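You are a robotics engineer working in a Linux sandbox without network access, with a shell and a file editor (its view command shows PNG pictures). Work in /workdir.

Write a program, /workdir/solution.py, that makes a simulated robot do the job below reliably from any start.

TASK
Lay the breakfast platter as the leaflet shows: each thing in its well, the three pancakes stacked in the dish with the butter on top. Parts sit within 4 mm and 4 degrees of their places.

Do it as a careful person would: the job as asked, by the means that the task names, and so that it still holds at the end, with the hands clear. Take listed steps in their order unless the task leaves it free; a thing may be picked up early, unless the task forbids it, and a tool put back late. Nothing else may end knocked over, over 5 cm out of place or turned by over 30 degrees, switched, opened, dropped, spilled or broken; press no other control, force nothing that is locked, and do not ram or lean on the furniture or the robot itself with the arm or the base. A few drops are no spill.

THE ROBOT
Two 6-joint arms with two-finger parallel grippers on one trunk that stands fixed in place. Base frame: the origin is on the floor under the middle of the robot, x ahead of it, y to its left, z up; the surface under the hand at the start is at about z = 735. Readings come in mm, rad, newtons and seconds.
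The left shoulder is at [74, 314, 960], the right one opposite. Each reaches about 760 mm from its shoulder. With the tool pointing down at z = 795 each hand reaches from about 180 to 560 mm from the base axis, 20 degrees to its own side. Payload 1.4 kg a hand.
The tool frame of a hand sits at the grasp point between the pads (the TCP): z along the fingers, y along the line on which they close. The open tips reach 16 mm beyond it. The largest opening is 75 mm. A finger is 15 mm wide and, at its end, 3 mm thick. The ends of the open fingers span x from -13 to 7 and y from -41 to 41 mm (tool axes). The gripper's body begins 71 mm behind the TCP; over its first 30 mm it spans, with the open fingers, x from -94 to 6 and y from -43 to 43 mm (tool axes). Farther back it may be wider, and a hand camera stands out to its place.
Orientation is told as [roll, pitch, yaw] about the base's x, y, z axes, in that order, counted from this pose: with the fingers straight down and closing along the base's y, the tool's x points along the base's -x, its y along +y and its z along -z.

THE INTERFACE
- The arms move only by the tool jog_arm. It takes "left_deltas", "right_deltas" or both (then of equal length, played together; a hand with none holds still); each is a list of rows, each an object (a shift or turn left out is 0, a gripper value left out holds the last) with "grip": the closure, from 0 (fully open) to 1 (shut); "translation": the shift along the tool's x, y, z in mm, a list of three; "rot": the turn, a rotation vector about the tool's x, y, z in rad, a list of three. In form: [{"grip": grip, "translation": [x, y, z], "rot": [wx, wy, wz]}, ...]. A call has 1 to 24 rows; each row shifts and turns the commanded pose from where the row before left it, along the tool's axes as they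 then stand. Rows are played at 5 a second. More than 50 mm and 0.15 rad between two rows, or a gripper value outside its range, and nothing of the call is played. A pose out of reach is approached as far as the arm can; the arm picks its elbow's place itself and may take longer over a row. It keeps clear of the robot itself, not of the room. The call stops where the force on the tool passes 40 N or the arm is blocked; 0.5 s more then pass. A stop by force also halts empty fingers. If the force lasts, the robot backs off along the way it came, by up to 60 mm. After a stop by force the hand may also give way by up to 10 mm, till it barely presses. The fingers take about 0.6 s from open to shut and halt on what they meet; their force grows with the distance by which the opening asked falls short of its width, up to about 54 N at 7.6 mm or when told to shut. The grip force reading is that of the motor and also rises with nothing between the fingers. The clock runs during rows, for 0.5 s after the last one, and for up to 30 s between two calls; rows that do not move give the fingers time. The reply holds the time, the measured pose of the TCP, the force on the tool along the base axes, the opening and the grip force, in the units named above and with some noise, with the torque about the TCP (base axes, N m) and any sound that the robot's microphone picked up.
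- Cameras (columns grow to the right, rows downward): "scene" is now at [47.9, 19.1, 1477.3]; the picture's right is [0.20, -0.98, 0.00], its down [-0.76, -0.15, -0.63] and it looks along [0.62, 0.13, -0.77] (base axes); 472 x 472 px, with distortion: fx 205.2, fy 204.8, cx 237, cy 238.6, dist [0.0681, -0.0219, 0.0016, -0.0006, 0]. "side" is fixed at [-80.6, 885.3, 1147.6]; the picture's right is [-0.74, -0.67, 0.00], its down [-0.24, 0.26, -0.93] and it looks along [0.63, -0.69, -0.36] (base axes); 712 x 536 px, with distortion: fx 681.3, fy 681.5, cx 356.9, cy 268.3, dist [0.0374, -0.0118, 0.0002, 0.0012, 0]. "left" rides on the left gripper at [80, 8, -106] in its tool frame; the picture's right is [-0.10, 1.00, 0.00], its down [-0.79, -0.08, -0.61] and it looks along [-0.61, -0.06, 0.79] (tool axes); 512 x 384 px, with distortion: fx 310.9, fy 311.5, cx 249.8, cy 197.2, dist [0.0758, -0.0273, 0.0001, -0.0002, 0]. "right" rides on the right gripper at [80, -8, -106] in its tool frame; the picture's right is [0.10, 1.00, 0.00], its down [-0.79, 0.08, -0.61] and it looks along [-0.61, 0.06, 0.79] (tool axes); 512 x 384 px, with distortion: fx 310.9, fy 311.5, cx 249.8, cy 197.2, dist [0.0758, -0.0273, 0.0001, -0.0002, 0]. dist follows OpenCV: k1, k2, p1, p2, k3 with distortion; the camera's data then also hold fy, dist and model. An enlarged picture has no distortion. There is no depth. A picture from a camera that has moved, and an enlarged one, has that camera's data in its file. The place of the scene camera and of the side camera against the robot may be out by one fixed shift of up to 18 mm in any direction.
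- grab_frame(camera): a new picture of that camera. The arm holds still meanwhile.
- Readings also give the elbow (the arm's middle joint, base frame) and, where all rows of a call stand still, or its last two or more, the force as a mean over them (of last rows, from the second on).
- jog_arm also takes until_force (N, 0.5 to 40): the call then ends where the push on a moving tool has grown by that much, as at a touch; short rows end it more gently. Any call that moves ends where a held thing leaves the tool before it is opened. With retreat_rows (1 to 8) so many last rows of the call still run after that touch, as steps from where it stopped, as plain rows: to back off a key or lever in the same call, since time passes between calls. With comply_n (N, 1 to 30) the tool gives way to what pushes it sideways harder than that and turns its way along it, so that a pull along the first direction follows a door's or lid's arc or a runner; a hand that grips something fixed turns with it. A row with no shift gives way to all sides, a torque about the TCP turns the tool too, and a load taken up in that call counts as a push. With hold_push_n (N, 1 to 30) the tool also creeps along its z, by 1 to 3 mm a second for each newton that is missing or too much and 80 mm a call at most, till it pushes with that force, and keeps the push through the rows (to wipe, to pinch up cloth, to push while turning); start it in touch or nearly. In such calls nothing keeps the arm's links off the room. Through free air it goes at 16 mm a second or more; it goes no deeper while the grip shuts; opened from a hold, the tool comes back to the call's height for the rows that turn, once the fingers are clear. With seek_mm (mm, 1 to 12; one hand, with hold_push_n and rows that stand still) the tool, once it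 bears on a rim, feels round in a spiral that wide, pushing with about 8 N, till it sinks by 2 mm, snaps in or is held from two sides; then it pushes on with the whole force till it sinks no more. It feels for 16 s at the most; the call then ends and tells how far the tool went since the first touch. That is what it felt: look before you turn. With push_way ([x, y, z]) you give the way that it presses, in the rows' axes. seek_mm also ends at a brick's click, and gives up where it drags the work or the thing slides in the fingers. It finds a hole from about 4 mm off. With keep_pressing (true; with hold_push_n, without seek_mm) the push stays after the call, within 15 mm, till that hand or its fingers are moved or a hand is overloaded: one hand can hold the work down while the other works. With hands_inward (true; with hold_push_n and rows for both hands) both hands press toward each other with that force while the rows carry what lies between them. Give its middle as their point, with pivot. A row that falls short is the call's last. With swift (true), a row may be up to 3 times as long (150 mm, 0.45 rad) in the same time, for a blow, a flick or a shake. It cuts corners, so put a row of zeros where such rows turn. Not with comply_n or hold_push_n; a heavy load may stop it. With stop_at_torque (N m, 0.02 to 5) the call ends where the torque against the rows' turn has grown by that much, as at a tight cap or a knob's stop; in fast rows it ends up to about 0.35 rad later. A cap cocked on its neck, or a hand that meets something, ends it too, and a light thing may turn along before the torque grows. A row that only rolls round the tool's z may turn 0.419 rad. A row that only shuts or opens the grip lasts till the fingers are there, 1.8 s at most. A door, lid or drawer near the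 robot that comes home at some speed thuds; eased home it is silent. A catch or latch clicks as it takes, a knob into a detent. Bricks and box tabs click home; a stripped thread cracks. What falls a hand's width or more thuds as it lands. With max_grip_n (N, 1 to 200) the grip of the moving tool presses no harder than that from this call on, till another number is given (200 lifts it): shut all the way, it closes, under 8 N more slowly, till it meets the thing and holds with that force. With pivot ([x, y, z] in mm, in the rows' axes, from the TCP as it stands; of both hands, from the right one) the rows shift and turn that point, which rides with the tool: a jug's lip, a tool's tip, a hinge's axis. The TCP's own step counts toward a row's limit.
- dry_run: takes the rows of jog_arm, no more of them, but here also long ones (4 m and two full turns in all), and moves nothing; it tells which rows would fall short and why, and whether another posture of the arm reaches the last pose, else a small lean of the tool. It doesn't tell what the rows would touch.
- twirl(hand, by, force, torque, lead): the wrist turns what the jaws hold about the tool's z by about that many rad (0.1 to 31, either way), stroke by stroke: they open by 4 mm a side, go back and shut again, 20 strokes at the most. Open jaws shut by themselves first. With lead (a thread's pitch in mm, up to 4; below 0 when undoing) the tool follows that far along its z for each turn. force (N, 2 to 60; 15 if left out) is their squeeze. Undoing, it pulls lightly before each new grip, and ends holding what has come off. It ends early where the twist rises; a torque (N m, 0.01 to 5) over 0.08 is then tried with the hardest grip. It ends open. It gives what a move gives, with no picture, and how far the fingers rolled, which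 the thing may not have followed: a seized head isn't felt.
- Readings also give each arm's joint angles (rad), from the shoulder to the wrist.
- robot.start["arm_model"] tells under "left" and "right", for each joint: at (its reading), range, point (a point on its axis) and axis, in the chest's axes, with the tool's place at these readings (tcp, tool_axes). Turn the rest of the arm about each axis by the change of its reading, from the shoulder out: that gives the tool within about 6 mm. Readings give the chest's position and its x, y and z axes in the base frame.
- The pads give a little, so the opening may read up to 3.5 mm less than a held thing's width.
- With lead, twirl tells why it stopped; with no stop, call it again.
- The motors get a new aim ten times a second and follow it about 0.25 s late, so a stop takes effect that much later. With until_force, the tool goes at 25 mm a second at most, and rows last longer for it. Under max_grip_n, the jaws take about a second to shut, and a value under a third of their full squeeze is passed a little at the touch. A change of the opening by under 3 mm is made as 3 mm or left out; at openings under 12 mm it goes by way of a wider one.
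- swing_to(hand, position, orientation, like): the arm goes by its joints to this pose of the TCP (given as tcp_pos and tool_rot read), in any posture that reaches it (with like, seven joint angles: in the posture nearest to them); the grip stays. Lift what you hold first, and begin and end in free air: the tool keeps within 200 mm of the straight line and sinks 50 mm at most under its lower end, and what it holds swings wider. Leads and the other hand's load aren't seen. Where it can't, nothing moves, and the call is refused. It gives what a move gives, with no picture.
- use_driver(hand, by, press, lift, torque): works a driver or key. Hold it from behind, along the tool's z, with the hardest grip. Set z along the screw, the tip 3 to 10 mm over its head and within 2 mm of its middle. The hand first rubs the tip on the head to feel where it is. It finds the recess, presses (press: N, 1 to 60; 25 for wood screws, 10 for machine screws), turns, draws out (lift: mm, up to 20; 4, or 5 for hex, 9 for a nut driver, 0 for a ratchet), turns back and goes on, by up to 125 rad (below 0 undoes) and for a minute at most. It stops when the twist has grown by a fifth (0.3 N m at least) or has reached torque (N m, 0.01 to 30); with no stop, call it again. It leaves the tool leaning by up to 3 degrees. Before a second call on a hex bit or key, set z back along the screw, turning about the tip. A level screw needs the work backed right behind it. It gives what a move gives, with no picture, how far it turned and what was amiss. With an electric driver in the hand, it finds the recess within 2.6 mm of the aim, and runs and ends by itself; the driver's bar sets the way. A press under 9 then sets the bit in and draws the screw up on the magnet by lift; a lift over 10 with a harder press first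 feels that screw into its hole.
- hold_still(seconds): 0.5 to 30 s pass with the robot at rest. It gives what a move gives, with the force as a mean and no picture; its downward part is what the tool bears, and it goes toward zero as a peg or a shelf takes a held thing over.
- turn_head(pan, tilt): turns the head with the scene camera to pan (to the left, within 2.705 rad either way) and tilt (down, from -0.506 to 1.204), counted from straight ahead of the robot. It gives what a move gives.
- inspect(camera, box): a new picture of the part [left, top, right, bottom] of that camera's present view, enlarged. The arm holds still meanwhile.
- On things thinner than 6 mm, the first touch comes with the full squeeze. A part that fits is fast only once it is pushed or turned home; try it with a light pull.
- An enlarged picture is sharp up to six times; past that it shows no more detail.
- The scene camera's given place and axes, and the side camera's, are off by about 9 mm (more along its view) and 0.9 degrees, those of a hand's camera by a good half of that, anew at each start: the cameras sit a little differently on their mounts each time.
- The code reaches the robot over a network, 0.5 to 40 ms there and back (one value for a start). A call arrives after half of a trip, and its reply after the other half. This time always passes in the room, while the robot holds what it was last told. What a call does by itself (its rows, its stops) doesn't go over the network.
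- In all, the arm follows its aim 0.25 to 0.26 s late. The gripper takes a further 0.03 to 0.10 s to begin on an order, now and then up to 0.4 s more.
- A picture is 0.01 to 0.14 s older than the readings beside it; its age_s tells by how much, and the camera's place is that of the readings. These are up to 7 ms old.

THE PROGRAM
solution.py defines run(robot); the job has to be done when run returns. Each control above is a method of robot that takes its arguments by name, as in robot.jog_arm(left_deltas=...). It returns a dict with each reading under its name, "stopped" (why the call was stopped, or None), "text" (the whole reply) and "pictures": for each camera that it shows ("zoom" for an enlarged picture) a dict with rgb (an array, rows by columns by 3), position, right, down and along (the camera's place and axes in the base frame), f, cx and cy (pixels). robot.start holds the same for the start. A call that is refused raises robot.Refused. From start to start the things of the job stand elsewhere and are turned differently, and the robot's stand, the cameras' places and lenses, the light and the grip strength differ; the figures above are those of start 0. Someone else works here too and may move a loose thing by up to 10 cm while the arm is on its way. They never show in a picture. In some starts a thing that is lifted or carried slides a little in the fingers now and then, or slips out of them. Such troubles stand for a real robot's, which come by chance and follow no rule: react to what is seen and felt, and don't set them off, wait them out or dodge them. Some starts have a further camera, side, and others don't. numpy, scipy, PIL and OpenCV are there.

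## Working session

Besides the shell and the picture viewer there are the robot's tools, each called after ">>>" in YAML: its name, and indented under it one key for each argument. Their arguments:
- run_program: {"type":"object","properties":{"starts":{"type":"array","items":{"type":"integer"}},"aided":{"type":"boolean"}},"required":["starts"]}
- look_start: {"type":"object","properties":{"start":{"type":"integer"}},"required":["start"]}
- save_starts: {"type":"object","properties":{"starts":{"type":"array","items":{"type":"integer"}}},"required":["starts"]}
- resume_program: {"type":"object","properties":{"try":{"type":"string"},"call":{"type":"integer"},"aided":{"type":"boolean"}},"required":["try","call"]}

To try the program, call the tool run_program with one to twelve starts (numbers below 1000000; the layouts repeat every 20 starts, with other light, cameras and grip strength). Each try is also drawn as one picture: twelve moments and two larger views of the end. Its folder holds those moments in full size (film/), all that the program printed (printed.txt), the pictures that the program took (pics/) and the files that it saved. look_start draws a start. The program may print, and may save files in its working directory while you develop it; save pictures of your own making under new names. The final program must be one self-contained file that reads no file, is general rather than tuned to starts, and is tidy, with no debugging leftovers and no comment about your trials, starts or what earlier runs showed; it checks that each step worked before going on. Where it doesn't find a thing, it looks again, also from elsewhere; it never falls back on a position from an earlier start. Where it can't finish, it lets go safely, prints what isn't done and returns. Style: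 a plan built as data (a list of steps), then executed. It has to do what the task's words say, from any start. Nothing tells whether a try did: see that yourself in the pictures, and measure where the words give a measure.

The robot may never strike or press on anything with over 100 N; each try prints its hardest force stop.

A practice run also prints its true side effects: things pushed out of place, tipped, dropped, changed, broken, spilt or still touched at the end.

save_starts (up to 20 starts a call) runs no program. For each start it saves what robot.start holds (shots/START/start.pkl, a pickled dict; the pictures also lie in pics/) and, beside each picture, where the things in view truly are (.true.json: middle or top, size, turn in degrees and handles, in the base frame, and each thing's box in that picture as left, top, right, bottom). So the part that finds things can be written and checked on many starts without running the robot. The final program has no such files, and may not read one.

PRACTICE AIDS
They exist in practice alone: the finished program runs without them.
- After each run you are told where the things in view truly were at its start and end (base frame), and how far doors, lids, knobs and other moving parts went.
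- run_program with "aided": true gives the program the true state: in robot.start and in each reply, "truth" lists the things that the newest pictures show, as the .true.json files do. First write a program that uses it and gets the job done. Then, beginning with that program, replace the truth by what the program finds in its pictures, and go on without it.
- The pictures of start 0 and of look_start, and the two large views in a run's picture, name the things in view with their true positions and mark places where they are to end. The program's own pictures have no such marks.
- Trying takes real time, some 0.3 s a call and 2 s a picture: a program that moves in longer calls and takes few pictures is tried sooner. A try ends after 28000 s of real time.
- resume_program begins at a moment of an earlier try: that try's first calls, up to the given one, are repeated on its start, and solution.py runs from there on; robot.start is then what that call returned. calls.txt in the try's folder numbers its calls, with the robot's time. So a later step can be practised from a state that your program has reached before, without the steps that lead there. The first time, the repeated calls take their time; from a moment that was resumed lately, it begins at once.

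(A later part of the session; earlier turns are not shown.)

```bash
cd /workdir/dev/src; cat a_geometry.py b_shapes.py c_parts.py; cat ../ed.py ../build.sh ../hook.py ../snap.py
```

```text
"""Lay the breakfast platter as its leaflet shows.

The platter serves as a calibration target for the head camera and for both arms. Each thing is
found by its colour, measured by fitting its outline, carried (by way of a resting place where one
grasp cannot do it), set down, and measured again. Lengths are in mm, angles in rad.
"""
import copy
from contextlib import suppress
from dataclasses import dataclass, field, replace
from functools import partial
from itertools import product

import cv2
import numpy as np
from scipy.spatial.transform import Rotation

# ---------------------------------------------------------------- geometry

UP = np.array([0., 0., 1.])
DOWN = np.diag([-1., 1., -1.])      # tool axes with the fingers pointing down
DEG = np.pi / 180


class Trouble(Exception):
    """A step did not go as planned; the scene has to be looked at again."""


class Hopeless(Trouble):
    """Trying again at once would not help."""


def turn(vector):
    return cv2.Rodrigues(np.array(vector, float))[0]


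def rot(axis, a):
    """The rotation about the x, y or z axis (0, 1, 2), for an angle or any array of them."""
    i, j = (axis + 1) % 3, (axis + 2) % 3
    R = np.zeros(np.shape(a) + (3, 3))
    R[..., axis, axis] = 1
    R[..., i, i] = R[..., j, j] = np.cos(a)
    R[..., j, i], R[..., i, j] = np.sin(a), -np.sin(a)
    return R


rot_x, rot_y, rot_z = (partial(rot, axis) for axis in range(3))


def turn_of(R):
    return Rotation.from_matrix(R[..., :3, :3]).as_rotvec()


def pose(R=np.eye(3), p=(0, 0, 0)):
    T = np.zeros(np.broadcast_shapes(np.shape(R)[:-2], np.shape(p)[:-1]) + (4, 4))
    T[..., :3, :3], T[..., :3, 3], T[..., 3, 3] = R, p, 1
    return T


def inverse(T):
    return pose(T[:3, :3].T, -T[:3, :3].T @ T[:3, 3])


def apply(T, points):
    return points @ np.swapaxes(T[..., :3, :3], -1, -2) + (T[:3, 3] if T.ndim == 2 else T[..., None, :3, 3])


def shifted(T, by):
    T = T.copy()
    T[..., :3, 3] += by
    return T


def twisted(T, x, about):
    """T moved by x[:3] and turned by x[3:] about a point, along the world's axes."""
    R = turn(x[3:])
    return pose(R, about - R @ about + x[:3]) @ T


def twist_between(A, B, about):
    """The x for which twisted(A, x, about) is B."""
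    D = B @ inverse(A)
    return np.r_[apply(D, about) - about, turn_of(D)]


def unit(v):
    return v / (np.linalg.norm(v, axis=-1, keepdims=True) + 1e-12)


def aligning(a, b):
    """The smallest rotation that takes direction a to direction b."""
    axis = np.cross(a, b)
    return turn(unit(axis + (1e-9, 0, 0)) * np.arctan2(np.linalg.norm(axis), np.dot(a, b)))


def angle_between(A, B):
    return np.arccos(np.clip(((A[..., :3, :3] * B[..., :3, :3]).sum((-1, -2)) - 1) / 2, -1, 1))


def heading(T):
    return np.arctan2(T[1, 0], T[0, 0])


def wrap(a, period=2 * np.pi):
    return (a + period / 2) % period - period / 2


def around(n):
    return np.arange(n) * 2 * np.pi / n


# ---------------------------------------------------------------- shapes of the things

def lathe(profile, sides=40):
    """Rings and their colours for a turned part; profile rows are (radius, z, colour up to the next row)."""
    a = around(sides)
    return ([np.c_[r * np.cos(a), r * np.sin(a), z + 0 * a] for r, z, _ in profile], [row[2] for row in profile])


def bar(x0, x1, width, z0, z1, colour, bevel=0., y=0.):
    """Rings for a bar along x with rounded edges."""
    a = np.repeat(around(4), 3) + np.tile([0, np.pi / 4, np.pi / 2], 4)
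    corner = np.sign(np.repeat(np.c_[np.cos(around(4) + .8), np.sin(around(4) + .8)], 3, 0))
    half, bevel = np.array([width, z1 - z0]) / 2, max(bevel, .05)

    def ring(x, radius, scale=1):
        return np.c_[x + 0 * a, (corner * (half - bevel) + radius * np.c_[np.cos(a), np.sin(a)]) * scale + (y, (z0 + z1) / 2)]
    rings = [ring(x0, 0, 0), ring(x0, .01), ring(x0 + .3 * bevel, .7 * bevel), ring(x0 + bevel, bevel),
             ring(x1 - bevel, bevel), ring(x1 - .3 * bevel, .7 * bevel), ring(x1, .01), ring(x1, 0, 0)]
    return rings, [colour] * 8


def ellipsoid(centre, radii, colour):
    rings, colours = lathe([(np.sin(a), -np.cos(a), colour) for a in np.linspace(0, np.pi, 9)], 20)
    return [ring * radii + centre for ring in rings], colours


def tube(path, radius, colour):
    """Rings for a round rod along a path of (x, z) points."""
    path = np.insert(np.array(path, float), 1, 0, axis=1)
    normals = np.cross((0, 1, 0), unit(np.gradient(path, axis=0)))
    a = around(8)[:, None]
    return [p + radius * (np.cos(a) * n + np.sin(a) * (0, 1, 0)) for p, n in zip(path, normals)], [colour] * len(path)


class Shape:
    """A coloured triangle mesh with its origin half way up, and the edges that show in a picture."""

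    def __init__(self, *parts, creases=()):
        vertices, faces, colours = [], [], []
        for rings, ring_colours in parts:
            n, first = len(rings[0]), len(vertices)
            vertices += list(np.vstack(rings))
            for i, colour in enumerate(ring_colours[:-1]):
                for j in range(n):
                    a, b = first + i * n + j, first + i * n + (j + 1) % n
                    faces += [(a, b, b + n), (a, b + n, a + n)]
                    colours += [colour] * 2
        V = np.array(vertices)
        self.height = np.ptp(V[:, 2])
        self.vertices = V = V - UP * (V[:, 2].min() + self.height / 2)
        self.radius = np.linalg.norm(V, axis=1).max()
        faces = np.array(faces)
        normals = np.cross(V[faces[:, 1]] - V[faces[:, 0]], V[faces[:, 2]] - V[faces[:, 0]])
        area = np.linalg.norm(normals, axis=1) / 2
        real = area > 1e-7
        self.faces, self.normals, self.colours, area = faces[real], unit(normals[real]), np.array(colours)[real], area[real]
        sides = {}
        for f, face in enumerate(self.faces.tolist()):
            for k in range(3):
                sides.setdefault(tuple(sorted((face[k], face[k - 1]))), []).append(f)
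        table = np.array([edge + tuple(pair) for edge, pair in sides.items() if len(pair) == 2])
        self.edges, self.beside = table[:, :2], table[:, 2:]
        ring_of = self.edges // len(parts[0][0][0])
        self.creased = (ring_of[:, 0] == ring_of[:, 1]) & np.isin(ring_of[:, 0], creases)
        count = int(min(area.sum(), 40000))
        picked = np.searchsorted(np.cumsum(area), (np.arange(count) + .5) * area.sum() / count)
        rng = np.random.default_rng(0)
        self.point_face = picked = rng.permutation(picked)
        self.points = np.einsum('nk,nkd->nd', rng.dirichlet((1, 1, 1), count), V[self.faces[picked]])

    def squeezed(self, direction, factor):
        """A copy that is scaled along one direction."""
        S, shape = np.eye(3) + (factor - 1) * np.outer(direction, direction), copy.copy(self)
        shape.vertices, shape.points, shape.normals = self.vertices @ S, self.points @ S, unit(self.normals @ np.linalg.inv(S))
        return shape


PROFILES = {
    'dish': [(0, 0, 'blue'), (54, 0, 'blue'), (54, 4.2, 'blue'), (64, 7.8, 'blue'), (66.1, 26, 'blue'), (64.8, 27, 'blue'), (62.5, 26, 'blue'), (60.6, 9.9, 'blue'), (53, 6, 'blue'), (0, 6, '')],
    'pancake': [(0, 0, 'crust'), (25.1, 0, 'crumb'), (27.6, 2.8, 'crumb'), (28.2, 7, 'crumb'), (28, 17, 'crumb'), (26.9, 21.5, 'crumb'), (25.6, 24, 'crust'), (0, 24, '')],
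    'egg cup': [(0, 0, 'white'), (20, 0, 'white'), (20, 4.4, 'white'), (10.6, 10, 'white'), (10, 15.6, 'white'), (17.1, 25, 'white'), (21.1, 36.8, 'white'), (20, 38, 'white'), (17.8, 38, 'white'), (14, 26.5, 'white'), (0, 22, '')],
    'egg': [(21 * np.sin(a) * (1 + .21 * np.cos(a) - .03 * np.cos(a) ** 3), 27.1 * (1 - np.cos(a)), 'shell') for a in np.linspace(0, np.pi, 19)],
    'cup': [(0, 0, 'blue'), (23.8, 0, 'blue'), (24, 4, 'blue'), (27.8, 9.9, 'blue'), (29.5, 57.8, 'blue'), (28.4, 58.8, 'blue'), (26.9, 57.8, 'blue'), (25, 9, 'blue'), (0, 9, '')],
    'cruet': [(0, 0, 'amber'), (20, 0, 'amber'), (20.9, 1, 'amber'), (20.8, 43.7, 'amber'), (17.9, 53, 'amber'), (13.7, 57.7, 'amber'), (8.7, 62.1, 'amber'), (8.8, 75.8, 'amber'), (9.9, 78, 'amber'), (7.1, 78, 'cork'), (8.6, 90, 'cork'), (0, 90, '')],
    'pot': [(0, 0, 'white'), (22, 0, 'white'), (23, 1.4, 'white'), (22.9, 39.9, 'white'), (19.4, 39.7, 'white'), (19.5, 29.8, 'jam'), (0, 29.8, '')],
    'lid': [(0, 0, 'white'), (17.7, 0, 'white'), (18, 6, 'white'), (24, 6, 'white'), (24.1, 8.8, 'white'), (5.4, 13.5, 'red'), (6.9, 19.6, 'red'), (7.4, 24.3, 'red'), (4.2, 27, 'red'), (0, 27, '')],
    'napkin': [(0, 0, 'red'), (15.45, 0, 'red'), (15.45, 55.4, 'band'), (16.3, 55.7, 'band'), (16.3, 74.3, 'band'), (15.45, 74.6, 'red'), (15.45, 130, 'red'), (0, 130, '')],
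    'ring': [(0, 0, 'green'), (15, 0, 'green'), (18, 14, 'green'), (15.5, 14, 'green'), (13, 3, 'green'), (0, 3, '')],
}
CREASES = {'dish': (4, 6, 7), 'pancake': (1, 6), 'egg cup': (8, 9), 'cup': (4, 6), 'pot': (3, 4, 5), 'napkin': (3, 4), 'cruet': (9,), 'ring': (3,)}
EXTRA = {'cup': [tube([(29, 48.7), (38, 48.8), (44.1, 46.1), (45.9, 39.1), (45, 29.2), (41.7, 23.9), (35.9, 22), (28, 19.9)], 2.9, 'blue')]}
def make(name, profile=None):
    return Shape(lathe(profile or PROFILES[name]), *EXTRA.get(name, ()), creases=CREASES.get(name, ()))
SHAPES = {name: make(name) for name in PROFILES}
SHAPES['bare cup'] = Shape(lathe(PROFILES['cup']), creases=CREASES['cup'])
SHAPES['butter'] = Shape(bar(-11.1, 11.1, 22.2, 0, 15.2, 'butter', 1.5))
HANDLE = bar(-75.5, 8, 19.2, 0, 15.8, 'handle', 3.3), bar(8, 32, 4.9, 6.4, 9.4, 'steel')
SHAPES['fork'] = Shape(*HANDLE, bar(32, 44.2, 19, 6.4, 9.4, 'steel'), *[bar(44.2, 76, 2, 6.4, 9.4, 'steel', y=y) for y in (-8.2, -2.7, 2.7, 8.2)])
SHAPES['spoon'] = Shape(*HANDLE, ellipsoid((53.1, 0, 9), (23.1, 14.1, 4.8), 'steel'))

# Lightness, pinkness and yellowness against those of the platter's wood, and how much each varies.
COLOURS = {
    'wood': ((-.05, 0, -.01), (.3, .035, .08)), 'green': ((.19, -.16, -.35), (.35, .035, .05)),
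    'amber': ((-.45, .01, .26), (.3, .08, .2)), 'band': ((.2, .01, -.35), (.25, .04, .05)),
    'blue': ((-.25, -.04, -.7), (.6, .06, .12)), 'butter': ((.28, -.15, -.09), (.3, .045, .1)),
    'cork': ((.14, -.045, -.1), (.3, .035, .07)), 'crumb': ((.1, -.08, -.13), (.28, .05, .1)),
    'crust': ((-.09, .07, .155), (.2, .05, .09)), 'handle': ((-.47, .09, -.22), (.25, .04, .07)),
    'jam': ((-.85, .6, -.11), (.35, .22, .13)), 'red': ((-.32, .41, -.13), (.28, .14, .13)),
    'shell': ((0, .015, .015), (.28, .03, .08)), 'steel': ((.2, .02, -.455), (.45, .035, .07)),
    'white': ((.28, .02, -.45), (.3, .035, .06)),
}


def tilts(*rings):
    """Rotations that lean the z axis; each ring is (degrees, number of directions)."""
    return [turn(deg * DEG * np.array([np.cos(a), np.sin(a), 0])) for deg, n in rings for a in around(n)]


def spun(rotations, n, period=2 * np.pi):
    return [rot_z(a) @ R for a in np.arange(n) * period / n for R in rotations]


STANDING, TOPPLED = tilts((0, 1), (20, 6)), tilts((45, 8), (70, 12), (95, 14), (120, 10), (155, 6), (180, 1))
FLAT = [np.eye(3)]
ROLLED = [rot_x(a) for a in around(4)[1:]]
# Turns about a thing's own axes that change its outline little, and the faces that it can rest on.
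LOOKALIKES = {'egg': tilts((40, 6), (80, 8), (130, 6), (180, 1)), 'butter': tilts((18, 6))}
BOXES = ('butter', 'fork', 'spoon')
# For each kind: the colour that it is sought by, its likely attitudes, and the less likely ones.
LOOKS = {
    'dish': ('blue', STANDING, tilts((180, 1), (40, 8))),
    'cup': ('blue', spun(FLAT, 18), spun([R @ rot_z(a) for R in (rot_x(.35), rot_x(np.pi / 2)) for a in around(6)], 10)),
    'napkin': ('red', spun([rot_y(np.pi / 2)], 24, np.pi), spun([rot_y(1.35)], 36) + FLAT),
    'pot': ('jam', STANDING, TOPPLED),
    'lid': ('red', STANDING, TOPPLED),
    'egg cup': ('white', STANDING, TOPPLED),
    'pancake': ('crust', STANDING, tilts((45, 8), (90, 12))),
    'butter': ('butter', spun(FLAT, 6, np.pi / 2), [T @ R for T in tilts((25, 6)) for R in spun(FLAT, 4, np.pi / 2)] + spun([rot_x(np.pi / 2)], 8, np.pi)),
    'spoon': ('handle', spun(FLAT, 48), spun(ROLLED[:1], 48)),
    'fork': ('handle', spun(FLAT, 48), spun(ROLLED[:1], 48)),
    'cruet': ('amber', STANDING + tilts((90, 24)), tilts((45, 10), (75, 18))),
    'egg': ('shell', tilts((0, 1), (45, 5), (95, 8)), tilts((135, 5), (180, 1))),
}

def edit(p,*pairs):
    p='/workdir/dev/src/'+p; s=open(p).read()
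    for a,b in pairs:
        if isinstance(a,tuple): i=s.index(a[0]); a=s[i:s.index(a[1],i+1) if a[1] else None]
        assert s.count(a)==1,(s.count(a),a)
        s=s.replace(a,b)
    open(p,'w').write(s)
#!/bin/bash
# usage: build.sh [extra.py]  -> dev/sol.py (library) and solution.py
cd /workdir/dev; cat src/*.py > sol.py; cat sol.py "$@" > ../solution.py


# ---- dev hook
import pickle, time, traceback, sys
np.set_printoptions(precision=1, suppress=True, linewidth=220)
CALLS = []; LINES = []; REPLAY = False
def fmt(a):
    if isinstance(a, Thing): return a.kind
    if isinstance(a, Fit): return 'p%s z%s g%.2f m%s s%s' % (a.pose[:3, 3], np.array2string(a.pose[:3, 2], precision=2), a.grade, ','.join('%.2f' % x for x in a.match), ','.join('%.2f' % x for x in a.sight))
    if isinstance(a, (float, np.floating)): return '%.2f' % a
    if isinstance(a, tuple): return ' '.join(map(fmt, a))
    return str(a)
def log(*a): LINES.append('[%d] ' % len(CALLS) + ' '.join(map(fmt, a)))
_print = print
def print(*a): log('PRINT', *a); _print(*a)
class Spy:
    def __init__(s, robot): s.r = robot; s.start = robot.start; s.Refused = robot.Refused
    def __getattr__(s, name):
        def call(**k):
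            try: r = getattr(s.r, name)(**k)
            except s.r.Refused as e: CALLS.append((name, k, {'refused': str(e)})); raise
            d = dict(r); d['pictures'] = {c: dict(p, rgb=cv2.imencode('.png', np.ascontiguousarray(p['rgb']))[1]) for c, p in (r.get('pictures') or {}).items()}
            CALLS.append((name, k, d)); return r
        return call
_run = run
def run(robot):
    t0 = time.time()
    try: _run(Spy(robot))
    except Exception: log(traceback.format_exc()); _print(traceback.format_exc()[-900:])
    log('end', 'real %.0f' % (time.time() - t0))
    if not REPLAY:
        pickle.dump((dict(robot.start), CALLS), open('calls.pkl', 'wb')); open('log.txt', 'w').write('\n'.join(LINES) + '\n')

# ---- dev snapshots
import zlib
SNAPS = []
_vinit = View.__init__
def _vi(s, p, c): _vinit(s, p, c); s.idx = len(CALLS)
View.__init__ = _vi
import io
class _P(pickle.Pickler):
    def persistent_id(s, o):
        if isinstance(o, Spy): return ('robot',)
        if isinstance(o, View): return ('view', id(o), o.idx, o.camera, o.pose, o.slack, o.blockers)
        if isinstance(o, type) and o.__name__ in ('Job', 'Arm', 'ArmModel', 'World', 'Thing', 'Step', 'Move', 'Fit'): return ('class', o.__name__)
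def _wrap(cls, name):
    f = getattr(cls, name)
    def g(s, *a, **k):
        b = io.BytesIO(); _P(b).dump((s, a, k)); SNAPS.append((len(CALLS), name, zlib.compress(b.getvalue(), 1)))
        return f(s, *a, **k)
    setattr(cls, name, g)
for _n in ('measure', 'measure_held', 'spot', 'anchor', 'pick', 'approach', 'deliver', 'survey'):
    if hasattr(Job, _n): _wrap(Job, _n)
_run2 = run
def run(robot):
    try: _run2(robot)
    finally:
        if not REPLAY: pickle.dump(SNAPS, open('snaps.pkl', 'wb'))
```

```bash
cd /workdir/dev/src; cat d_vision.py e_platter.py; cat ../load.py ../judge.py ../brief.py ../smoke.py
```

```text
# ---------------------------------------------------------------- pictures and outline fitting

TONE_AXES = np.array([[.3, .55, .15], [.7, -1.3, .6], [.5, .5, -1]], np.float32).T     # lightness, pinkness, yellowness
CONTRAST = np.array([1, 2, 1.8], np.float32)                                           # their weights in an edge


def sample(image, uv):
    flat = uv.astype(np.float32).reshape(len(uv), -1, 2)
    values = cv2.remap(image, flat[..., 0], flat[..., 1], cv2.INTER_LINEAR, borderMode=cv2.BORDER_REPLICATE)
    return values.reshape(uv.shape[:-1] + image.shape[2:])


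class View:
    """A picture with its lens. `told` is the camera's pose as read, `pose` the best estimate of it."""

    def __init__(self, picture, camera):
        self.camera, self.rgb = camera, picture['rgb']
        self.focal = np.array([picture['f'], picture.get('fy', picture['f'])], float)
        self.centre = np.array([picture['cx'], picture['cy']], float)
        self.lens = np.array(picture['dist'], float) if picture.get('dist') is not None else None
        self.size = np.array(self.rgb.shape[1::-1])
        u, _, vt = np.linalg.svd(np.stack([picture['right'], picture['down'], picture['along']], 1))
        self.told = self.pose = pose(u @ vt, picture['position'])
        self.slack = 1.         # how far the whole view may be off
        self.blockers = []      # triangles that hide what lies behind them
        self.taken = None       # pixels whose edges belong to something else
        log = np.log(cv2.GaussianBlur(self.rgb.astype(np.float32), (0, 0), .7) + 10)
        self.tone = log @ TONE_AXES

    def project(self, points):
        d = (points - self.pose[:3, 3]) @ self.pose[:3, :3]
        x = np.clip(d[..., :2] / np.maximum(d[..., 2:], 1e-3), -3, 3)
        if self.lens is not None:
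            k1, k2, p1, p2 = self.lens[:4]
            a, b = x[..., 0], x[..., 1]
            r2 = np.minimum(a * a + b * b, 2.5)
            g = 1 + k1 * r2 + k2 * r2 * r2
            x = np.stack([a * g + 2 * p1 * a * b + p2 * (r2 + 2 * a * a), b * g + p1 * (r2 + 2 * b * b) + 2 * p2 * a * b], -1)
        return x * self.focal + self.centre

    def rays(self, uv):
        x = (np.asarray(uv, float) - self.centre) / self.focal
        if self.lens is not None:
            x = cv2.undistortPoints(x.reshape(-1, 1, 2), np.eye(3), self.lens).reshape(x.shape)
        return np.concatenate([x, np.ones(x.shape[:-1] + (1,))], -1) @ self.pose[:3, :3].T

    def on_plane(self, uv, z):
        d = self.rays(uv)
        return self.pose[:3, 3] + d * (z - self.pose[2, 3]) / np.minimum(d[..., 2:], -1e-3)

    def mm_per_pixel(self, points):
        return np.maximum((points - self.pose[:3, 3]) @ self.pose[:3, 2], 20) / self.focal[0]

    def contains(self, uv, margin=3):
        return ((uv > margin) & (uv < self.size - 1 - margin)).all(-1)

    def sees(self, points, triangles=(), skin=1.):
        """Which points lie in the picture with no triangle in front of them."""
        seen = self.contains(self.project(points))
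        seen[seen] = unhidden(self.pose[:3, 3], points[seen], triangles, skin)
        return seen


def unhidden(eye, points, triangles, skin=1.):
    """Which points have no triangle more than `skin` mm in front of them."""
    seen, d = np.ones(len(points), bool), (points - eye).astype(np.float32)
    reach = 1 - skin / np.linalg.norm(d, axis=1, keepdims=True)
    for corners in triangles:
        a, b, c = (corners - eye).astype(np.float32).transpose(1, 0, 2)
        ab, bc, ca = np.cross(a, b), np.cross(b, c), np.cross(c, a)
        volume = (a * bc).sum(1)
        front, todo = volume < 0, np.flatnonzero(seen)
        u, v, w = d[todo] @ ab[front].T, d[todo] @ bc[front].T, d[todo] @ ca[front].T
        seen[todo] = ~((u <= 0) & (v <= 0) & (w <= 0) & ((u + v + w) * reach[todo] < volume[front])).any(1)
    return seen


def outline(shape, T, view, hiding=(), count=160):
    """Points on the shape's visible edges, their directions, and the share of all that is in sight."""
    eye = apply(inverse(T), view.pose[:3, 3])
    facing = (((eye - shape.vertices[shape.faces[:, 0]]) * shape.normals).sum(1) > 0)[shape.beside]
    chosen = np.flatnonzero((facing[:, 0] != facing[:, 1]) | (shape.creased & facing[:, 0]))
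    a, b = shape.vertices[shape.edges[chosen]].transpose(1, 0, 2)
    length = np.linalg.norm(np.cross(b - a, unit(a - eye)), axis=1)
    run = np.cumsum(length)
    at = (np.arange(count) + .5) * run[-1] / count
    k = np.searchsorted(run, at)
    t = (run[k] - at) / length[k]
    points, along = apply(T, b[k] + t[:, None] * (a - b)[k]), unit((b - a)[k]) @ T[:3, :3].T
    inward = unit(np.cross(along, points - view.pose[:3, 3])) * np.where(facing[chosen[k], 0], 1, -1)[:, None]
    own = [apply(T, shape.vertices)[shape.faces]]
    seen = view.sees(points + .1 * inward, own, 2.5) | view.sees(points - .1 * inward, own, 2.5)
    in_picture = view.contains(view.project(points))
    whole = seen.sum() + .8 * (~in_picture).sum()
    seen[seen] = view.sees(points[seen], hiding)
    return points[seen], along[seen], seen.sum() / max(whole, 1)


def find_edges(view, points, along, reach, darker=None):
    """Search across each model edge for the picture's edge, within about `reach` mm.

    Returns the direction of the search, how far the edge lies that way, and its clearness from 0 to 1.
    With `darker`, only an edge counts that is darker toward that side.
    """
    across = unit(np.cross(along, points - view.pose[:3, 3]))
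    if darker is not None:
        across *= -np.sign((across * darker).sum(1, keepdims=True))
    uv = view.project(points)
    step = view.project(points + .1 * across) - uv
    scale = np.linalg.norm(step, axis=1) / .1 + 1e-6
    tangent = unit(view.project(points + .1 * along) - uv)
    span = np.maximum(reach * scale, 1.5)
    pitch = np.maximum(span / 12, .5)
    s = np.arange(-16, 17) * pitch[:, None]
    line = uv[:, None] + s[..., None] * unit(step)[:, None]
    profile = sum(sample(view.tone, line + k * tangent[:, None]) for k in (-1.5, 0, 1.5)) / 3
    change, s = profile[:, 2:] - profile[:, :-2], s[:, 1:-1]
    strength = change[..., 0] if darker is not None else np.linalg.norm(change * CONTRAST, axis=-1)
    peak = np.pad((strength[:, 1:-1] >= strength[:, :-2]) & (strength[:, 1:-1] > strength[:, 2:]), ((0, 0), (1, 1)))
    merit = peak * np.sqrt(np.maximum(strength, 0)) * np.exp(-.5 * (s / span[:, None]) ** 2)
    i, k = np.arange(len(uv)), np.clip(merit.argmax(1), 1, s.shape[1] - 2)
    a, b, c = strength[i, k - 1], strength[i, k], strength[i, k + 1]
    offset = s[i, k] + pitch * np.clip(.5 * (a - c) / np.minimum(a - 2 * b + c, -1e-6), -1, 1)
    uv = uv + offset[:, None] * unit(step)
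    clear = np.clip((b - .012) / .04, 0, 1) * (merit.max(1) > 0) * view.contains(uv)
    if view.taken is not None and darker is None:
        clear *= sample(view.taken, uv) == 0
    return across, offset / scale, clear


@dataclass
class Fit:
    pose: np.ndarray
    information: np.ndarray     # inverse covariance of a twist about the pose's origin
    match: list                 # for each view, the share of the edges in sight that were found
    sight: list                 # for each view, the share of the edges that are in sight
    closeness: float            # 1 if every edge lies exactly on the picture's
    grade: float = 0.           # of a thing: outline and colours together, 0 to 1

    @property
    def merit(self):
        return self.grade + .5 * self.closeness


def fit_edges(T, views, edges_of, reaches, prior=None):
    """Move T until the model's edges lie on those of the pictures.

    edges_of(T, view) gives (points, directions, share in sight, darker side);
    prior(T) gives weighted rows (A, b) of further equations A x = b for the twist x.
    """
    shifts = np.zeros((len(views), 3))
    for reach in reaches:
        about, terms, sight = T[:3, 3], [], []
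        for view, shift in zip(views, shifts):
            points, along, share, darker = edges_of(shifted(T, shift), view)
            sight.append(share)
            if len(points) < 6:
                terms.append((np.zeros((1, 6)), np.zeros(1), np.zeros(1), np.ones(1)))
                continue
            across, offset, clear = find_edges(view, points, along, reach, darker)
            J = np.c_[across, np.cross(points - shift - about, across)]
            terms.append((J, offset + across @ shift, clear, view.mm_per_pixel(points)))
        A, b = prior(T) if prior else (np.zeros((0, 6)), np.zeros(0))
        x = np.zeros(6)
        for softness in (1, .5, .3, .3):
            H, g, parts = A.T @ A + np.diag([.003] * 3 + [4.] * 3), A.T @ b, []
            for view, shift, (J, offset, clear, pixel) in zip(views, shifts, terms):
                miss = (offset - J @ x - J[:, :3] @ shift) / (softness * reach + .3 * pixel)
                weighted = J.T * (clear / (1 + miss ** 2) ** 2 / (.3 + .1 * reach + pixel) ** 2)
                Hv, gv = weighted @ J, weighted @ offset
                K = np.linalg.inv(Hv[:3, :3] + np.eye(3) / view.slack ** 2 * (len(views) > 1 or prior is not None or 1e6))
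                H, g = H + Hv - Hv[:, :3] @ K @ Hv[:3], g + gv - Hv[:, :3] @ K @ gv[:3]
                parts.append((K, Hv, gv))
            x = np.linalg.solve(H, g)
            shifts = np.array([K @ (gv[:3] - Hv[:3] @ x) for K, Hv, gv in parts])
        T = twisted(T, x, about)
    misses = [(np.abs(offset - J @ x - J[:, :3] @ shift) / (.45 + .7 * pixel), clear)
              for shift, (J, offset, clear, pixel) in zip(shifts, terms)]
    closeness = np.mean([np.mean(clear / (1 + 16 * miss ** 2)) for miss, clear in misses])
    return Fit(T, H, [np.mean(clear * (miss < 1)) for miss, clear in misses], sight, closeness)


def best_of(fits):
    return max(fits, key=lambda fit: fit.merit)


def pull_toward(T, goal, mm, rad):
    """Equations that keep T near a goal."""
    weights = np.repeat([1 / mm, 1 / rad], 3)
    return np.diag(weights), weights * twist_between(T, goal, T[:3, 3])


# ---------------------------------------------------------------- the platter

TABLE, BOARD_TOP, PLATTER_TOP, WELL_DEPTH = 735., 743., 750., 5.
PLATTER_HALF, BOARD_HALF = np.array([115., 180.]), np.array([165., 120.])
ROUND_WELLS = {'dish': (-40, 0, 56), 'pot': (74, 40, 24), 'cruet': (74, -42, 22),
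               'egg cup': (62, -135, 21), 'cup': (-62, -140, 25)}                                  # x, y, radius
SLOTS = {'napkin': (-20, 146, 67, 14), 'fork': (-28, 93, 78, 11.5), 'spoon': (-28, -88, 78, 11.5)}  # x, y, half sizes


def rectangle_edges(x, y, a, b, corner, step=7):
    """Points along a rectangle's sides, and the outward normals there."""
    u, v = (np.linspace(corner - half, half - corner, max(3, int(2 * (half - corner) / step))) for half in (a, b))
    rows = [(x + t, y + s * b, 0, s) for t in u for s in (-1, 1)] + [(x + s * a, y + t, s, 0) for t in v for s in (-1, 1)]
    return np.array(rows, float)


def platter_edges():
    """The edges of the platter's top, and the direction of the darker side of each."""
    rows = [rectangle_edges(0, 0, *PLATTER_HALF, 22, 10)]
    rows += [rectangle_edges(*slot, 4) * (1, 1, -1, -1) for slot in SLOTS.values()]
    for x, y, r in ROUND_WELLS.values():
        a = around(int(r * 1.2))
        rows.append(np.c_[x + r * np.cos(a), y + r * np.sin(a), -np.cos(a), -np.sin(a)])
    rows = np.vstack(rows)
    return np.insert(rows[:, :2], 2, 0, axis=1), np.insert(rows[:, 2:], 2, 0, axis=1)


def rims():
    """The outlines of the wells and slots, as closed lines."""
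    circle = rot_z(around(40))[..., 0]
    square = np.vstack([np.linspace((1, 1, 0), (-1, 1, 0), 8, False) @ rot_z(a).T for a in around(4)])
    return ([(x, y, 0) + r * circle for x, y, r in ROUND_WELLS.values()]
            + [(x, y, 0) + (a, b, 0) * square for x, y, a, b in SLOTS.values()])


PLATTER_EDGES, RIMS = platter_edges(), rims()


def wooden(tone):
    return (tone[..., 1] > -.14) & (tone[..., 2] > .24)


def plan_view(view, image, z, centre, half, step):
    """The picture laid out on a level plane: rows along x, columns along y. Also tells which cells it covers."""
    x, y = (c + np.arange(-h, h + 1e-6, step) for c, h in zip(centre, half))
    points = np.stack(np.broadcast_arrays(x[:, None], y, z), -1)
    uv = view.project(points)
    return sample(image, uv), view.contains(uv), points


def search_platter(view, guess, spread, twist):
    """The level pose, within `spread` mm and `twist` rad of the guess, at which the platter's edges show best."""
    step, size = 2., 230
    tone, covered, _ = plan_view(view, view.tone, guess[2, 3], guess[:2, 3], (size + spread,) * 2, step)
    usable = cv2.erode((wooden(tone) & covered).astype(np.uint8), np.ones((3, 3)))
    slope = np.stack(np.gradient(tone[..., 0]), -1) * usable[..., None]
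    steep = np.linalg.norm(slope, axis=-1, keepdims=True)
    slope = cv2.GaussianBlur(slope * np.clip((steep - .015) / .04, 0, 1) / (steep + 1e-6), (0, 0), 1.3)
    best = (-np.inf,)
    for yaw in heading(guess) + np.arange(-twist, twist + 1e-6, 1.5 * DEG):
        points, darker = (p @ rot_z(yaw).T for p in PLATTER_EDGES)
        cells = np.round((points[:, :2] + size) / step).astype(int)
        template = np.zeros((int(2 * size / step) + 1,) * 2 + (2,), np.float32)
        template[cells[:, 0], cells[:, 1]] = -darker[:, :2]
        _, score, _, (j, i) = cv2.minMaxLoc(cv2.matchTemplate(slope.astype(np.float32), template, cv2.TM_CCORR))
        if score > best[0]:
            best = (score, pose(rot_z(yaw), guess[:3, 3] + (i * step - spread, j * step - spread, 0)))
    return best[1]


def fit_platter(view, T, reaches, hiding=(), prior=None):
    def edges_of(T, view):
        points, darker = apply(T, PLATTER_EDGES[0]), PLATTER_EDGES[1] @ T[:3, :3].T
        seen = view.sees(points, hiding)
        for side in (-2.5, 2.5):
            seen &= wooden(sample(view.tone, view.project(points + side * darker)))
        return points[seen], np.cross(darker[seen], T[:3, 2]), seen.mean(), darker[seen]
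    return fit_edges(T, [view], edges_of, reaches, prior)


def mosaic(tiles):
    """One large view from enlarged pictures that were all taken from the same place."""
    first = tiles[0]
    R = aligning(first.told[:3, 2], unit(sum(tile.rays(tile.size / 2) for tile in tiles))) @ first.told[:3, :3]
    corners = np.vstack([tile.rays(np.array([(0, 0), (1, 0), (0, 1), (1, 1)]) * tile.size) for tile in tiles]) @ R
    focal = min(tile.focal[0] for tile in tiles)
    corners = corners[:, :2] / corners[:, 2:] * focal
    low, size = corners.min(0), np.ptp(corners, axis=0).astype(int)
    grid = np.dstack(np.meshgrid(np.arange(size[0]) + low[0], np.arange(size[1]) + low[1], [focal]))
    points = (first.told[:3, 3] + grid @ R.T).astype(np.float32)
    total, weight = np.zeros(grid.shape, np.float32), np.full(grid.shape[:2] + (1,), 1e-6, np.float32)
    for tile in tiles:
        uv = tile.project(points)
        inside = np.clip(np.minimum(uv, tile.size - 1 - uv).min(-1, keepdims=True), 0, 20)
        total, weight = total + inside * sample(tile.rgb, uv), weight + inside
    return View(dict(rgb=total / weight, f=focal, cx=-low[0], cy=-low[1], position=first.told[:3, 3],
                     right=R[:, 0], down=R[:, 1], along=R[:, 2]), first.camera)

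"""state(run, call, name) -> (job, args) as they were when that method was entered"""
import sys,pickle,glob,zlib,io,cv2,numpy as np,functools
sys.path.insert(0,'/workdir/dev')
import sol
from sol import *
import vis
np.set_printoptions(precision=2,suppress=True,linewidth=220)
def rundir(run): return glob.glob(f'/workdir/runs/{run}*' if '_' not in run else f'/workdir/runs/{run.replace("_","_start")}')[0]
@functools.lru_cache(4)
def data(run): d=rundir(run); return pickle.load(open(d+'/calls.pkl','rb')),pickle.load(open(d+'/snaps.pkl','rb'))
def pic(run,i):
    p=list(data(run)[0][1][i-1][2]['pictures'].values())[0]; return dict(p,rgb=cv2.imdecode(p['rgb'],1))
@functools.lru_cache(30)
def rawview(run,i,cam):
    if cam=='scene' : return mosaic([View(pic(run,j),'scene') for j in range(i-5,i+1)])
    return View(pic(run,i),cam)
def unpack(run,blob):
    import copy; seen={}
    class U(pickle.Unpickler):
        def persistent_load(s,p):
            if p[0]=='robot': return None
            if p[0]=='class': return getattr(sol,p[1])
            if p[1] not in seen:
                v=copy.copy(rawview(run,p[2],p[3])); v.idx=p[2]; v.pose,v.slack,v.blockers=p[4:7]; seen[p[1]]=v
            return seen[p[1]]
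    s,a,k=U(io.BytesIO(zlib.decompress(blob))).load(); return s,a
def state(run,call,name,nth=0): return unpack(run,[b for i,n,b in data(run)[1] if i==call and n==name][nth])
def states(run,name): return [(i,functools.partial(unpack,run,b)) for i,n,b in data(run)[1] if n==name]
def crop(view,items,centre=None,half=70,size=320,hiding=()):
    """enlarged crop with outlines: items = [(shape,T,colour)]"""
    c=items[0][1][:3,3] if centre is None else centre
    uv=view.project(c); r=half/view.mm_per_pixel(c); k=size/(2*r)
    im=cv2.warpAffine(np.ascontiguousarray(view.rgb).astype(np.uint8),np.array([[k,0,size/2-k*uv[0]],[0,k,size/2-k*uv[1]]]),(size,size),flags=cv2.INTER_CUBIC)
    for shape,T,col in items:
        pts=outline(shape,T,view,hiding or view.blockers,120)[0]
        for p in (view.project(pts)-uv)*k+size/2: cv2.circle(im,(int(p[0]*4),int(p[1]*4)),4,col,-1,cv2.LINE_AA,2)
    return im
def fmt(a):
    if isinstance(a,Thing): return a.kind
    if isinstance(a,Fit): return 'p%s z%s g%.2f m%s s%s c%.2f'%(a.pose[:3,3].round(1),a.pose[:3,2],a.grade,np.array(a.match),np.array(a.sight),a.closeness)
    if isinstance(a,(float,np.floating)): return '%.2f'%a
    if isinstance(a,tuple): return ' '.join(map(fmt,a))
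    return str(a)
def verbose(): sol.log=lambda *a: print(*map(fmt,a))
"""python judge.py 019  -> true final errors for each start of a run (aided only) and troubles"""
import sys,glob,pickle,numpy as np,re
W={'blue pancake dish':(-40,0,758.5),'butter cube':(-40,0,830.4),'white egg cup':(62,-135,764),'boiled egg':(62,-135,800.5),'blue coffee cup':(-62,-150,774.4),'corked syrup cruet':(74,-42,790),'white jam pot':(74,40,765),'jam pot lid':(74,40,792.2),'rolled red napkin':(-20,146,761.3),'dessert fork':(-28,93,753),'egg spoon':(-28,-88,753)}
def errors(truth):
    P=[t for t in truth if t['name']=='breakfast platter'][0]; a=np.radians(P['yaw']+90); R=np.array([[np.cos(a),np.sin(a)],[-np.sin(a),np.cos(a)]])
    out=[]; pk=iter((763,787,811))
    for t in sorted(truth,key=lambda t:t['centre'][2]):
        n=t['name']
        if n=='mini pancake': w=(-40,0,next(pk,0))
        elif n in W: w=W[n]
        else: continue
        d=np.r_[R@(np.array(t['centre'][:2])-P['centre'][:2]),t['centre'][2]]-w
        y=t['yaw']-P['yaw']; per={'butter cube':90,'rolled red napkin':180,'dessert fork':360,'egg spoon':360,'blue coffee cup':360}.get(n)
        y=(y+per/2)%per-per/2 if per else 0
        out.append((n.split()[-1] if 'egg cup' not in n else 'eggcup',d,y,t['tilt']))
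    return out
if __name__=='__main__':
  for d in sorted(glob.glob(f'/workdir/runs/{sys.argv[1].replace("_","_start")}*')):
    try: start,calls=pickle.load(open(d+'/calls.pkl','rb'))
    except Exception as e: print(d,e); continue
    tr={}
    for n,k,r in calls:
        ts=r.get('truth') or []
        if ts:
            for nm in {t['name'] for t in ts}: tr[nm]=[t for t in ts if t['name']==nm]
    if not tr: continue
    e=errors(sum(tr.values(),[]))
    bad=[x for x in e if np.linalg.norm(x[1])>4 or abs(x[2])>4 or (x[3]>4 and x[0]!='napkin' and not (x[0]=='pancake' and x[3]>176))]
    print(d.split('/')[-1],len(calls),'OK' if not bad and len(e)==14 else 'BAD',' '.join('%s %.1f%s%s'%(n,np.linalg.norm(v),'/y%d'%y if y else '','/t%d'%t if t else '') for n,v,y,t in e))
"""python brief.py 019_2 : one line per move"""
import sys,re,glob
for d in sorted(glob.glob(f'/workdir/runs/{sys.argv[1].replace("_","_start")}' + ('' if '_' in sys.argv[1] else '*'))):
    print('==',d.split('/')[-1]); cur=''
    for l in open(d+'/log.txt'):
        l=l.rstrip(); m=re.match(r'\[(\d+)\] (.*)',l)
        if not m: print(l); continue
        i,t=m.groups()
        if t.startswith('pick'):
            if cur: print(cur)
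            w=re.match(r'pick (.*) (left|right) (\S+) (True|False) tilt (\S+) open (\S+) miss (\[.*\]) opening (\S+)',t)
            cur='%s %s %s c%.1f %s t%.0f'%(i,w[1],w[2][0],float(w[3]),'' if w[4]=='True' else 'via',float(w[5]))
        elif t.startswith('down'): cur+=' d%s'%re.findall(r'-?\d+\.\d*',t)[2]
        elif t.startswith('error'):
            v=[float(x) for x in re.findall(r'-?\d+\.\d*',t)]; cur+=' E(%.1f %.1f %.1f|%.1f)'%tuple(v[:4]) if max(map(abs,v[:3]))<20 else ' E-'
        elif t.startswith(('PRINT','missing','end')): cur+='\n   '+i+' '+t[:110]
    print(cur)
from load import *
import time,traceback
verbose()
class Fake:
    class Refused(Exception): pass
    def __init__(s,job,run): s.job=job; s.run=run; s.start=data(run)[0][0]; s.n=0; s.op={h:75. for h in SIDES}; s.pics=[]
    def reply(s):
        r={'stopped':None,'text':'','time':0}
        for h,a in s.job.arms.items():
            T=forward(h,a.aim-np.clip(a.aim-a.joints,-.01,.01)*0.9)
            r.update({h+'_tcp_pos':T[:3,3],h+'_tool_rot':Rotation.from_matrix(T[:3,:3]@DOWN).as_euler('xyz'),h+'_opening':s.op[h],h+'_finger_force':0,h+'_joint angles':[0]*7})
        return r
    def jog_arm(s,**k):
        s.n+=1
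        for h in SIDES:
            for row in k.get(h+'_deltas',[]):
                if 'grip' in row: s.op[h]=s.width if row['grip']==1 else 75*(1-row['grip'])
        return s.reply()
    def grab_frame(s,camera): return {'pictures':{camera:pic(s.run,s.pics.pop(0) if len(s.pics)>1 else s.pics[0])}}
    def inspect(s,**k):
        s.k=getattr(s,'k',-1)+1; i=[j+1 for j,c in enumerate(data(s.run)[0][1]) if c[0]=='inspect'][s.k%6]; return {'pictures':{'zoom':pic(s.run,i)}}
def patch(job,run):
    job.robot=Fake(job,run); job.world.failures=[]
    for a in job.arms.values():
        a.robot=job.robot; a.joints=a.__dict__['q']; a.band=np.array([-FRICTION,FRICTION]); a.way=np.zeros(6); a.load_width=0
    for t in job.world.things:
        t.mirages=[]
        for v in t.views: job.world.mark_wells(v)
    for s,p in zip(job.steps,PLAN):
        s.height,s.sinks,s.let_go=p.height,p.sinks,p.let_go
        if s.thing: s.thing.seat=s.seat
if __name__=='__main__':
    run='017_18'; calls=data(run)[0][1]
    i,f=states(run,'pick')[0]; job,_=f(); patch(job,run)
    t=time.time(); job.robot.pics=[j+1 for j,c in enumerate(calls) if c[0]=='grab_frame' and j>=i]; job.robot.pics=[job.robot.pics[k] for k in (0,1,1,2)]
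    job.robot.width=3; sol.TRIES=1
    job.carry_out(job.steps[0]); print(time.time()-t,job.robot.n)
    job,_=f(); patch(job,run); job.robot.pics=[i+2]; job.robot.pics=[j+1 for j,c in enumerate(calls) if c[0]=='grab_frame' and j>=i][:1]; t=time.time(); job.survey(); print(time.time()-t); job.finish()
```

```bash
cd /workdir/dev; grep -h "pick dish" ../runs/019*/log.txt | cut -c1-170; grep -h "pick spoon\|pick fork" ../runs/019*/log.txt | cut -c1-170; cat src/f_kinematics.py
```

```text
[80] pick dish left 0.12 True tilt 6.04 open 25.60 miss [-0.5  0.5  1. ] opening 3.60 57.90
[80] pick dish left 0.29 True tilt 6.12 open 25.60 miss [-1.2 -0.7 -0.5] opening 3.60 57.40
[75] pick dish left 0.33 True tilt 7.58 open 25.60 miss [-0.2 -0.6 -0.4] opening 3.60 57.10
[75] pick dish left 0.10 True tilt 6.21 open 25.60 miss [ 0.4 -0.7  1. ] opening 3.70 49.60
[507] pick spoon right 8.95 True tilt 8.33 open 41.20 miss [-0.4  0.9  0.6] opening 19.40 28.00
[538] pick spoon right 11.46 True tilt 8.64 open 41.20 miss [ 0.7  0.8 -0. ] opening 19.20 27.70
[560] pick fork right 1.45 True tilt 19.96 open 41.20 miss [ 0.6  0.1 -0.4] opening 19.20 27.90
[507] pick spoon right 8.93 True tilt 8.27 open 41.20 miss [ 0.1 -0.4  0.2] opening 19.20 27.10
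[529] pick fork right 0.47 True tilt 11.84 open 41.20 miss [0.8 0.1 0. ] opening 19.20 27.70
[561] pick fork left 1.27 True tilt 0.01 open 41.20 miss [ 0.5 -0.2  0.8] opening 19.20 27.40
[585] pick spoon right 6.71 False tilt 0.40 open 41.20 miss [-0.3  0.8  0.1] opening 19.20 27.10
[612] pick spoon left 3.69 True tilt 20.04 open 41.20 miss [ 0.4 -0.1  0.6] opening 19.20 28.00
[642] pick spoon left 6.19 True tilt 19.91 open 41.20 miss [-0.   0.3 -0.3] opening 19.20 27.60
[674] pick spoon left 6.83 False tilt 3.75 open 41.20 miss [ 0.2 -0.4 -1. ] opening 19.20 27.30
[693] pick spoon left 3.69 True tilt 20.70 open 41.20 miss [-0.5 -0.4 -1.1] opening 19.20 27.20
[723] pick spoon left 6.69 False tilt 0.50 open 41.20 miss [3.3 0.3 1.8] opening 19.20 27.50
[748] pick spoon left 3.70 True tilt 20.27 open 41.20 miss [ 0.3 -0.8  0.4] opening 19.20 27.00
[783] pick fork right 3.26 False tilt 3.72 open 41.20 miss [ 0.1  0.7 -0.8] opening 19.20 27.90
[816] pick fork left 0.22 True tilt 16.05 open 41.20 miss [ 1.2 -3.6  2.2] opening 19.20 26.50
[853] pick spoon left 6.20 True tilt 19.99 open 41.20 miss [ 0.4  0.8 -0.1] opening 19.20 27.10
[883] pick spoon left 6.67 False tilt 0.35 open 41.20 miss [-0.7  0.3  1. ] opening 19.20 26.90
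[901] pick spoon left 3.68 True tilt 20.24 open 41.20 miss [-0.5  0.4 -1. ] opening 19.20 27.30
[671] pick spoon right 6.85 False tilt 23.87 open 41.20 miss [ 0.2 -0.   0.6] opening 19.20 29.30
[699] pick spoon right 3.01 True tilt 36.06 open 41.20 miss [-0.2 -1.   0.6] opening 19.20 28.70
[730] pick spoon right 3.01 True tilt 31.65 open 41.20 miss [-0.6  0.3 -0.4] opening 19.20 29.10
[758] pick spoon left 6.52 True tilt 39.99 open 32.20 miss [-0.3 -0.8  0.4] opening 19.20 30.10
[792] pick fork right 3.42 True tilt 36.17 open 41.20 miss [ 0.8 -0.1  0.2] opening 19.20 28.80
[820] pick fork left -0.01 True tilt 1.50 open 41.20 miss [ 0.8 -0.2 -0.3] opening 19.20 27.80

# ---------------------------------------------------------------- the arms' geometry and its errors

SIDES = {'left': 1., 'right': -1.}
JOINT_RANGE = np.array([[-2.583, -1.536, .035, -1.536, .035, -2.059], [3.019, 2.059, 3.054, 1.536, 3.107, 2.059]])
WRIST_TO_TCP = np.array([44, 0, 166.3])
UPPER_ARM, FOREARM = 264., np.hypot(245, 60)


def shoulder(hand):
    return np.array([60., 300 * SIDES[hand], 960])


def chain(hand, q):
    """The tool's pose, a point on each joint's axis, and each axis; for any array of joint angles."""
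    s, q = SIDES[hand], np.moveaxis(q, -1, 0)
    R = rot_z(-s * q[0])
    points, axes = [shoulder(hand) + 0 * R[..., 2]], [-s * R[..., 2]]
    for offset, axis, joint in (((20, 0, 0), (0, 1, 0), rot_y(q[1])),
                                ((0, 0, 264), (0, 1, 0), rot_y(q[2] - np.pi / 2)),
                                ((245, 0, 60), (0, 1, 0), rot_y(q[3])),
                                ((74, 0, 0), (0, 0, s), rot_z(s * (q[4] - np.pi / 2))),
                                ((0, 0, 0), (-s, 0, 0), rot_x(-s * q[5]))):
        points.append(points[-1] + R @ offset)
        axes.append(R @ axis)
        R = R @ joint
    R = R @ rot_y(np.pi / 2)
    return pose(R, points[-1] + R @ WRIST_TO_TCP), np.stack(points, -2), np.stack(axes, -2)


def forward(hand, q):
    return chain(hand, q)[0]


def joints_for(hand, T):
    """Joint angles for any array of tool poses, and the reach that is left in mm."""
    s, R = SIDES[hand], T[..., :3, :3]
    w = T[..., :3, 3] - R @ WRIST_TO_TCP - shoulder(hand)
    azimuth = np.arctan2(w[..., 1], w[..., 0])
    c, n = np.cos(azimuth)[..., None], np.sin(azimuth)[..., None]
    radial, lateral = c * R[..., 0, :] + n * R[..., 1, :], c * R[..., 1, :] - n * R[..., 0, :]
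    pitch = np.pi / 2 + wrap(np.arctan2(-R[..., 2, 2], radial[..., 2]) - np.pi / 2)
    u, v = np.hypot(w[..., 0], w[..., 1]) - 20 - 74 * np.cos(pitch), w[..., 2] + 74 * np.sin(pitch)
    d = np.hypot(u, v)
    lift = np.arctan2(u, v) - np.arccos(np.clip((UPPER_ARM ** 2 + d ** 2 - FOREARM ** 2) / (2 * UPPER_ARM * d), -1, 1))
    elbow = np.arccos(np.clip((d ** 2 - UPPER_ARM ** 2 - FOREARM ** 2) / (2 * UPPER_ARM * FOREARM), -1, 1)) + np.arctan2(60, 245)
    q = np.stack([-s * azimuth, lift, elbow, pitch - lift - elbow + np.pi / 2,
                  s * np.arcsin(np.clip(lateral[..., 2], -1, 1)) + np.pi / 2,
                  -s * np.arctan2(lateral[..., 0], lateral[..., 1])], -1)
    return q, UPPER_ARM + FOREARM - d


def gravity_torque(hand, q):
    """What the arm's own weight asks of each joint, in N m."""
    T, pivots, axes = chain(hand, q)
    links = (pivots[..., 1:4, :] + pivots[..., 2:5, :]) / 2
    centres = np.concatenate([links, apply(T, np.array([(0, 0, 15), (10, 0, 70)]) - WRIST_TO_TCP)], -2)
    weights = 9.81e-3 * np.triu(np.tile([1.4, 1., .45, .4, .6], (6, 1)), -1)
    moments = weights @ centres - weights.sum(1, keepdims=True) * pivots
    return (np.cross(moments, -UP) * axes).sum(-1)


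class ArmModel:
    """Where a hand and its camera truly are, given the motors' readings; learnt from pictures of the platter.

    The parameters are, six each: the base's pose, the camera's mounting, and for each joint
    its zero, its give under the motor's torque and its play.
    """
    UNITS = np.array([[1, 1, 1, DEG, DEG, DEG]] * 2 + [[DEG] * 6] * 3)
    EXPECTED = UNITS * [[0, 0, 0, 0, -.7, 0], [0] * 6, [0] * 6, [.08, .043, .024, .33, .4, .36], [.12] * 6]
    SPREAD = UNITS * [[25, 25, 25, .4, .5, 1.5], [3.5, 3, 6, .45, .45, .45], [.6, .7, .7, 2, 2, 2],
                      [.04, .025, .03, .25, .25, .25], [.07] * 6]
    GAIN = np.array([80., 80, 80, 10, 10, 10])              # a motor's torque for each rad that it aims ahead
    TAKE_UP = np.array([.3, .3, .3, .1, .1, .1])            # the torque that takes up a joint's play

    def __init__(self, hand, mount):
        self.hand, self.told_mount, self.values, self.sightings = hand, mount, self.EXPECTED.copy(), []

    def base(self):
        return twisted(np.eye(4), self.values[0], shoulder(self.hand))

    def mount(self):
        return self.told_mount @ pose(turn(self.values[1, 3:]), self.values[1, :3])

    def bend(self, q, drive=0.):
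        zero, give, play = self.values[2:]
        torque = gravity_torque(self.hand, q) - self.GAIN * drive
        return zero + give * torque + play * np.tanh(torque / self.TAKE_UP)

    def tool(self, q, drive):
        """The tool's true pose at joint readings q, with the motors aiming `drive` beyond them."""
        return self.base() @ forward(self.hand, q + self.bend(q, drive))

    def readings_for(self, T, drive=0.):
        """The joint readings at which the tool truly has the pose T."""
        true = joints_for(self.hand, inverse(self.base()) @ T)[0]
        return true - self.bend(true - self.values[2], drive)

    def learn(self, q, drive, camera, information):
        """Take in one measured pose of the camera, with its information about a twist at the camera."""
        covariance = np.linalg.inv(information) + np.diag([.35] * 3 + [.07 * DEG] * 3) ** 2
        self.sightings.append((q, drive, camera, np.linalg.cholesky(np.linalg.inv(covariance)).T))
        q, drive, seen, weights = (np.array(column) for column in zip(*self.sightings))

        def misses(z):
            self.values = self.EXPECTED + self.SPREAD * z.reshape(5, 6)
            T = self.tool(q, drive) @ self.mount()
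            twists = np.c_[(T - seen)[:, :3, 3], turn_of(T[:, :3, :3] @ seen[:, :3, :3].transpose(0, 2, 1))]
            return np.einsum('nij,nj->ni', weights, twists)
        z, trust = ((self.values - self.EXPECTED) / self.SPREAD).ravel(), np.ones((len(q), 1))
        now = misses(z)
        J = np.stack([(misses(z + 1e-3 * e) - now) / 1e-3 for e in np.eye(30)], -1)
        for _ in range(4):
            A = (J * trust[..., None]).reshape(-1, 30)
            z = z - np.linalg.solve(A.T @ A + np.eye(30), A.T @ (now * trust).ravel() + z)
            now = misses(z)
            trust = 1 / np.sqrt(1 + (now ** 2).sum(1, keepdims=True) / 60)
```

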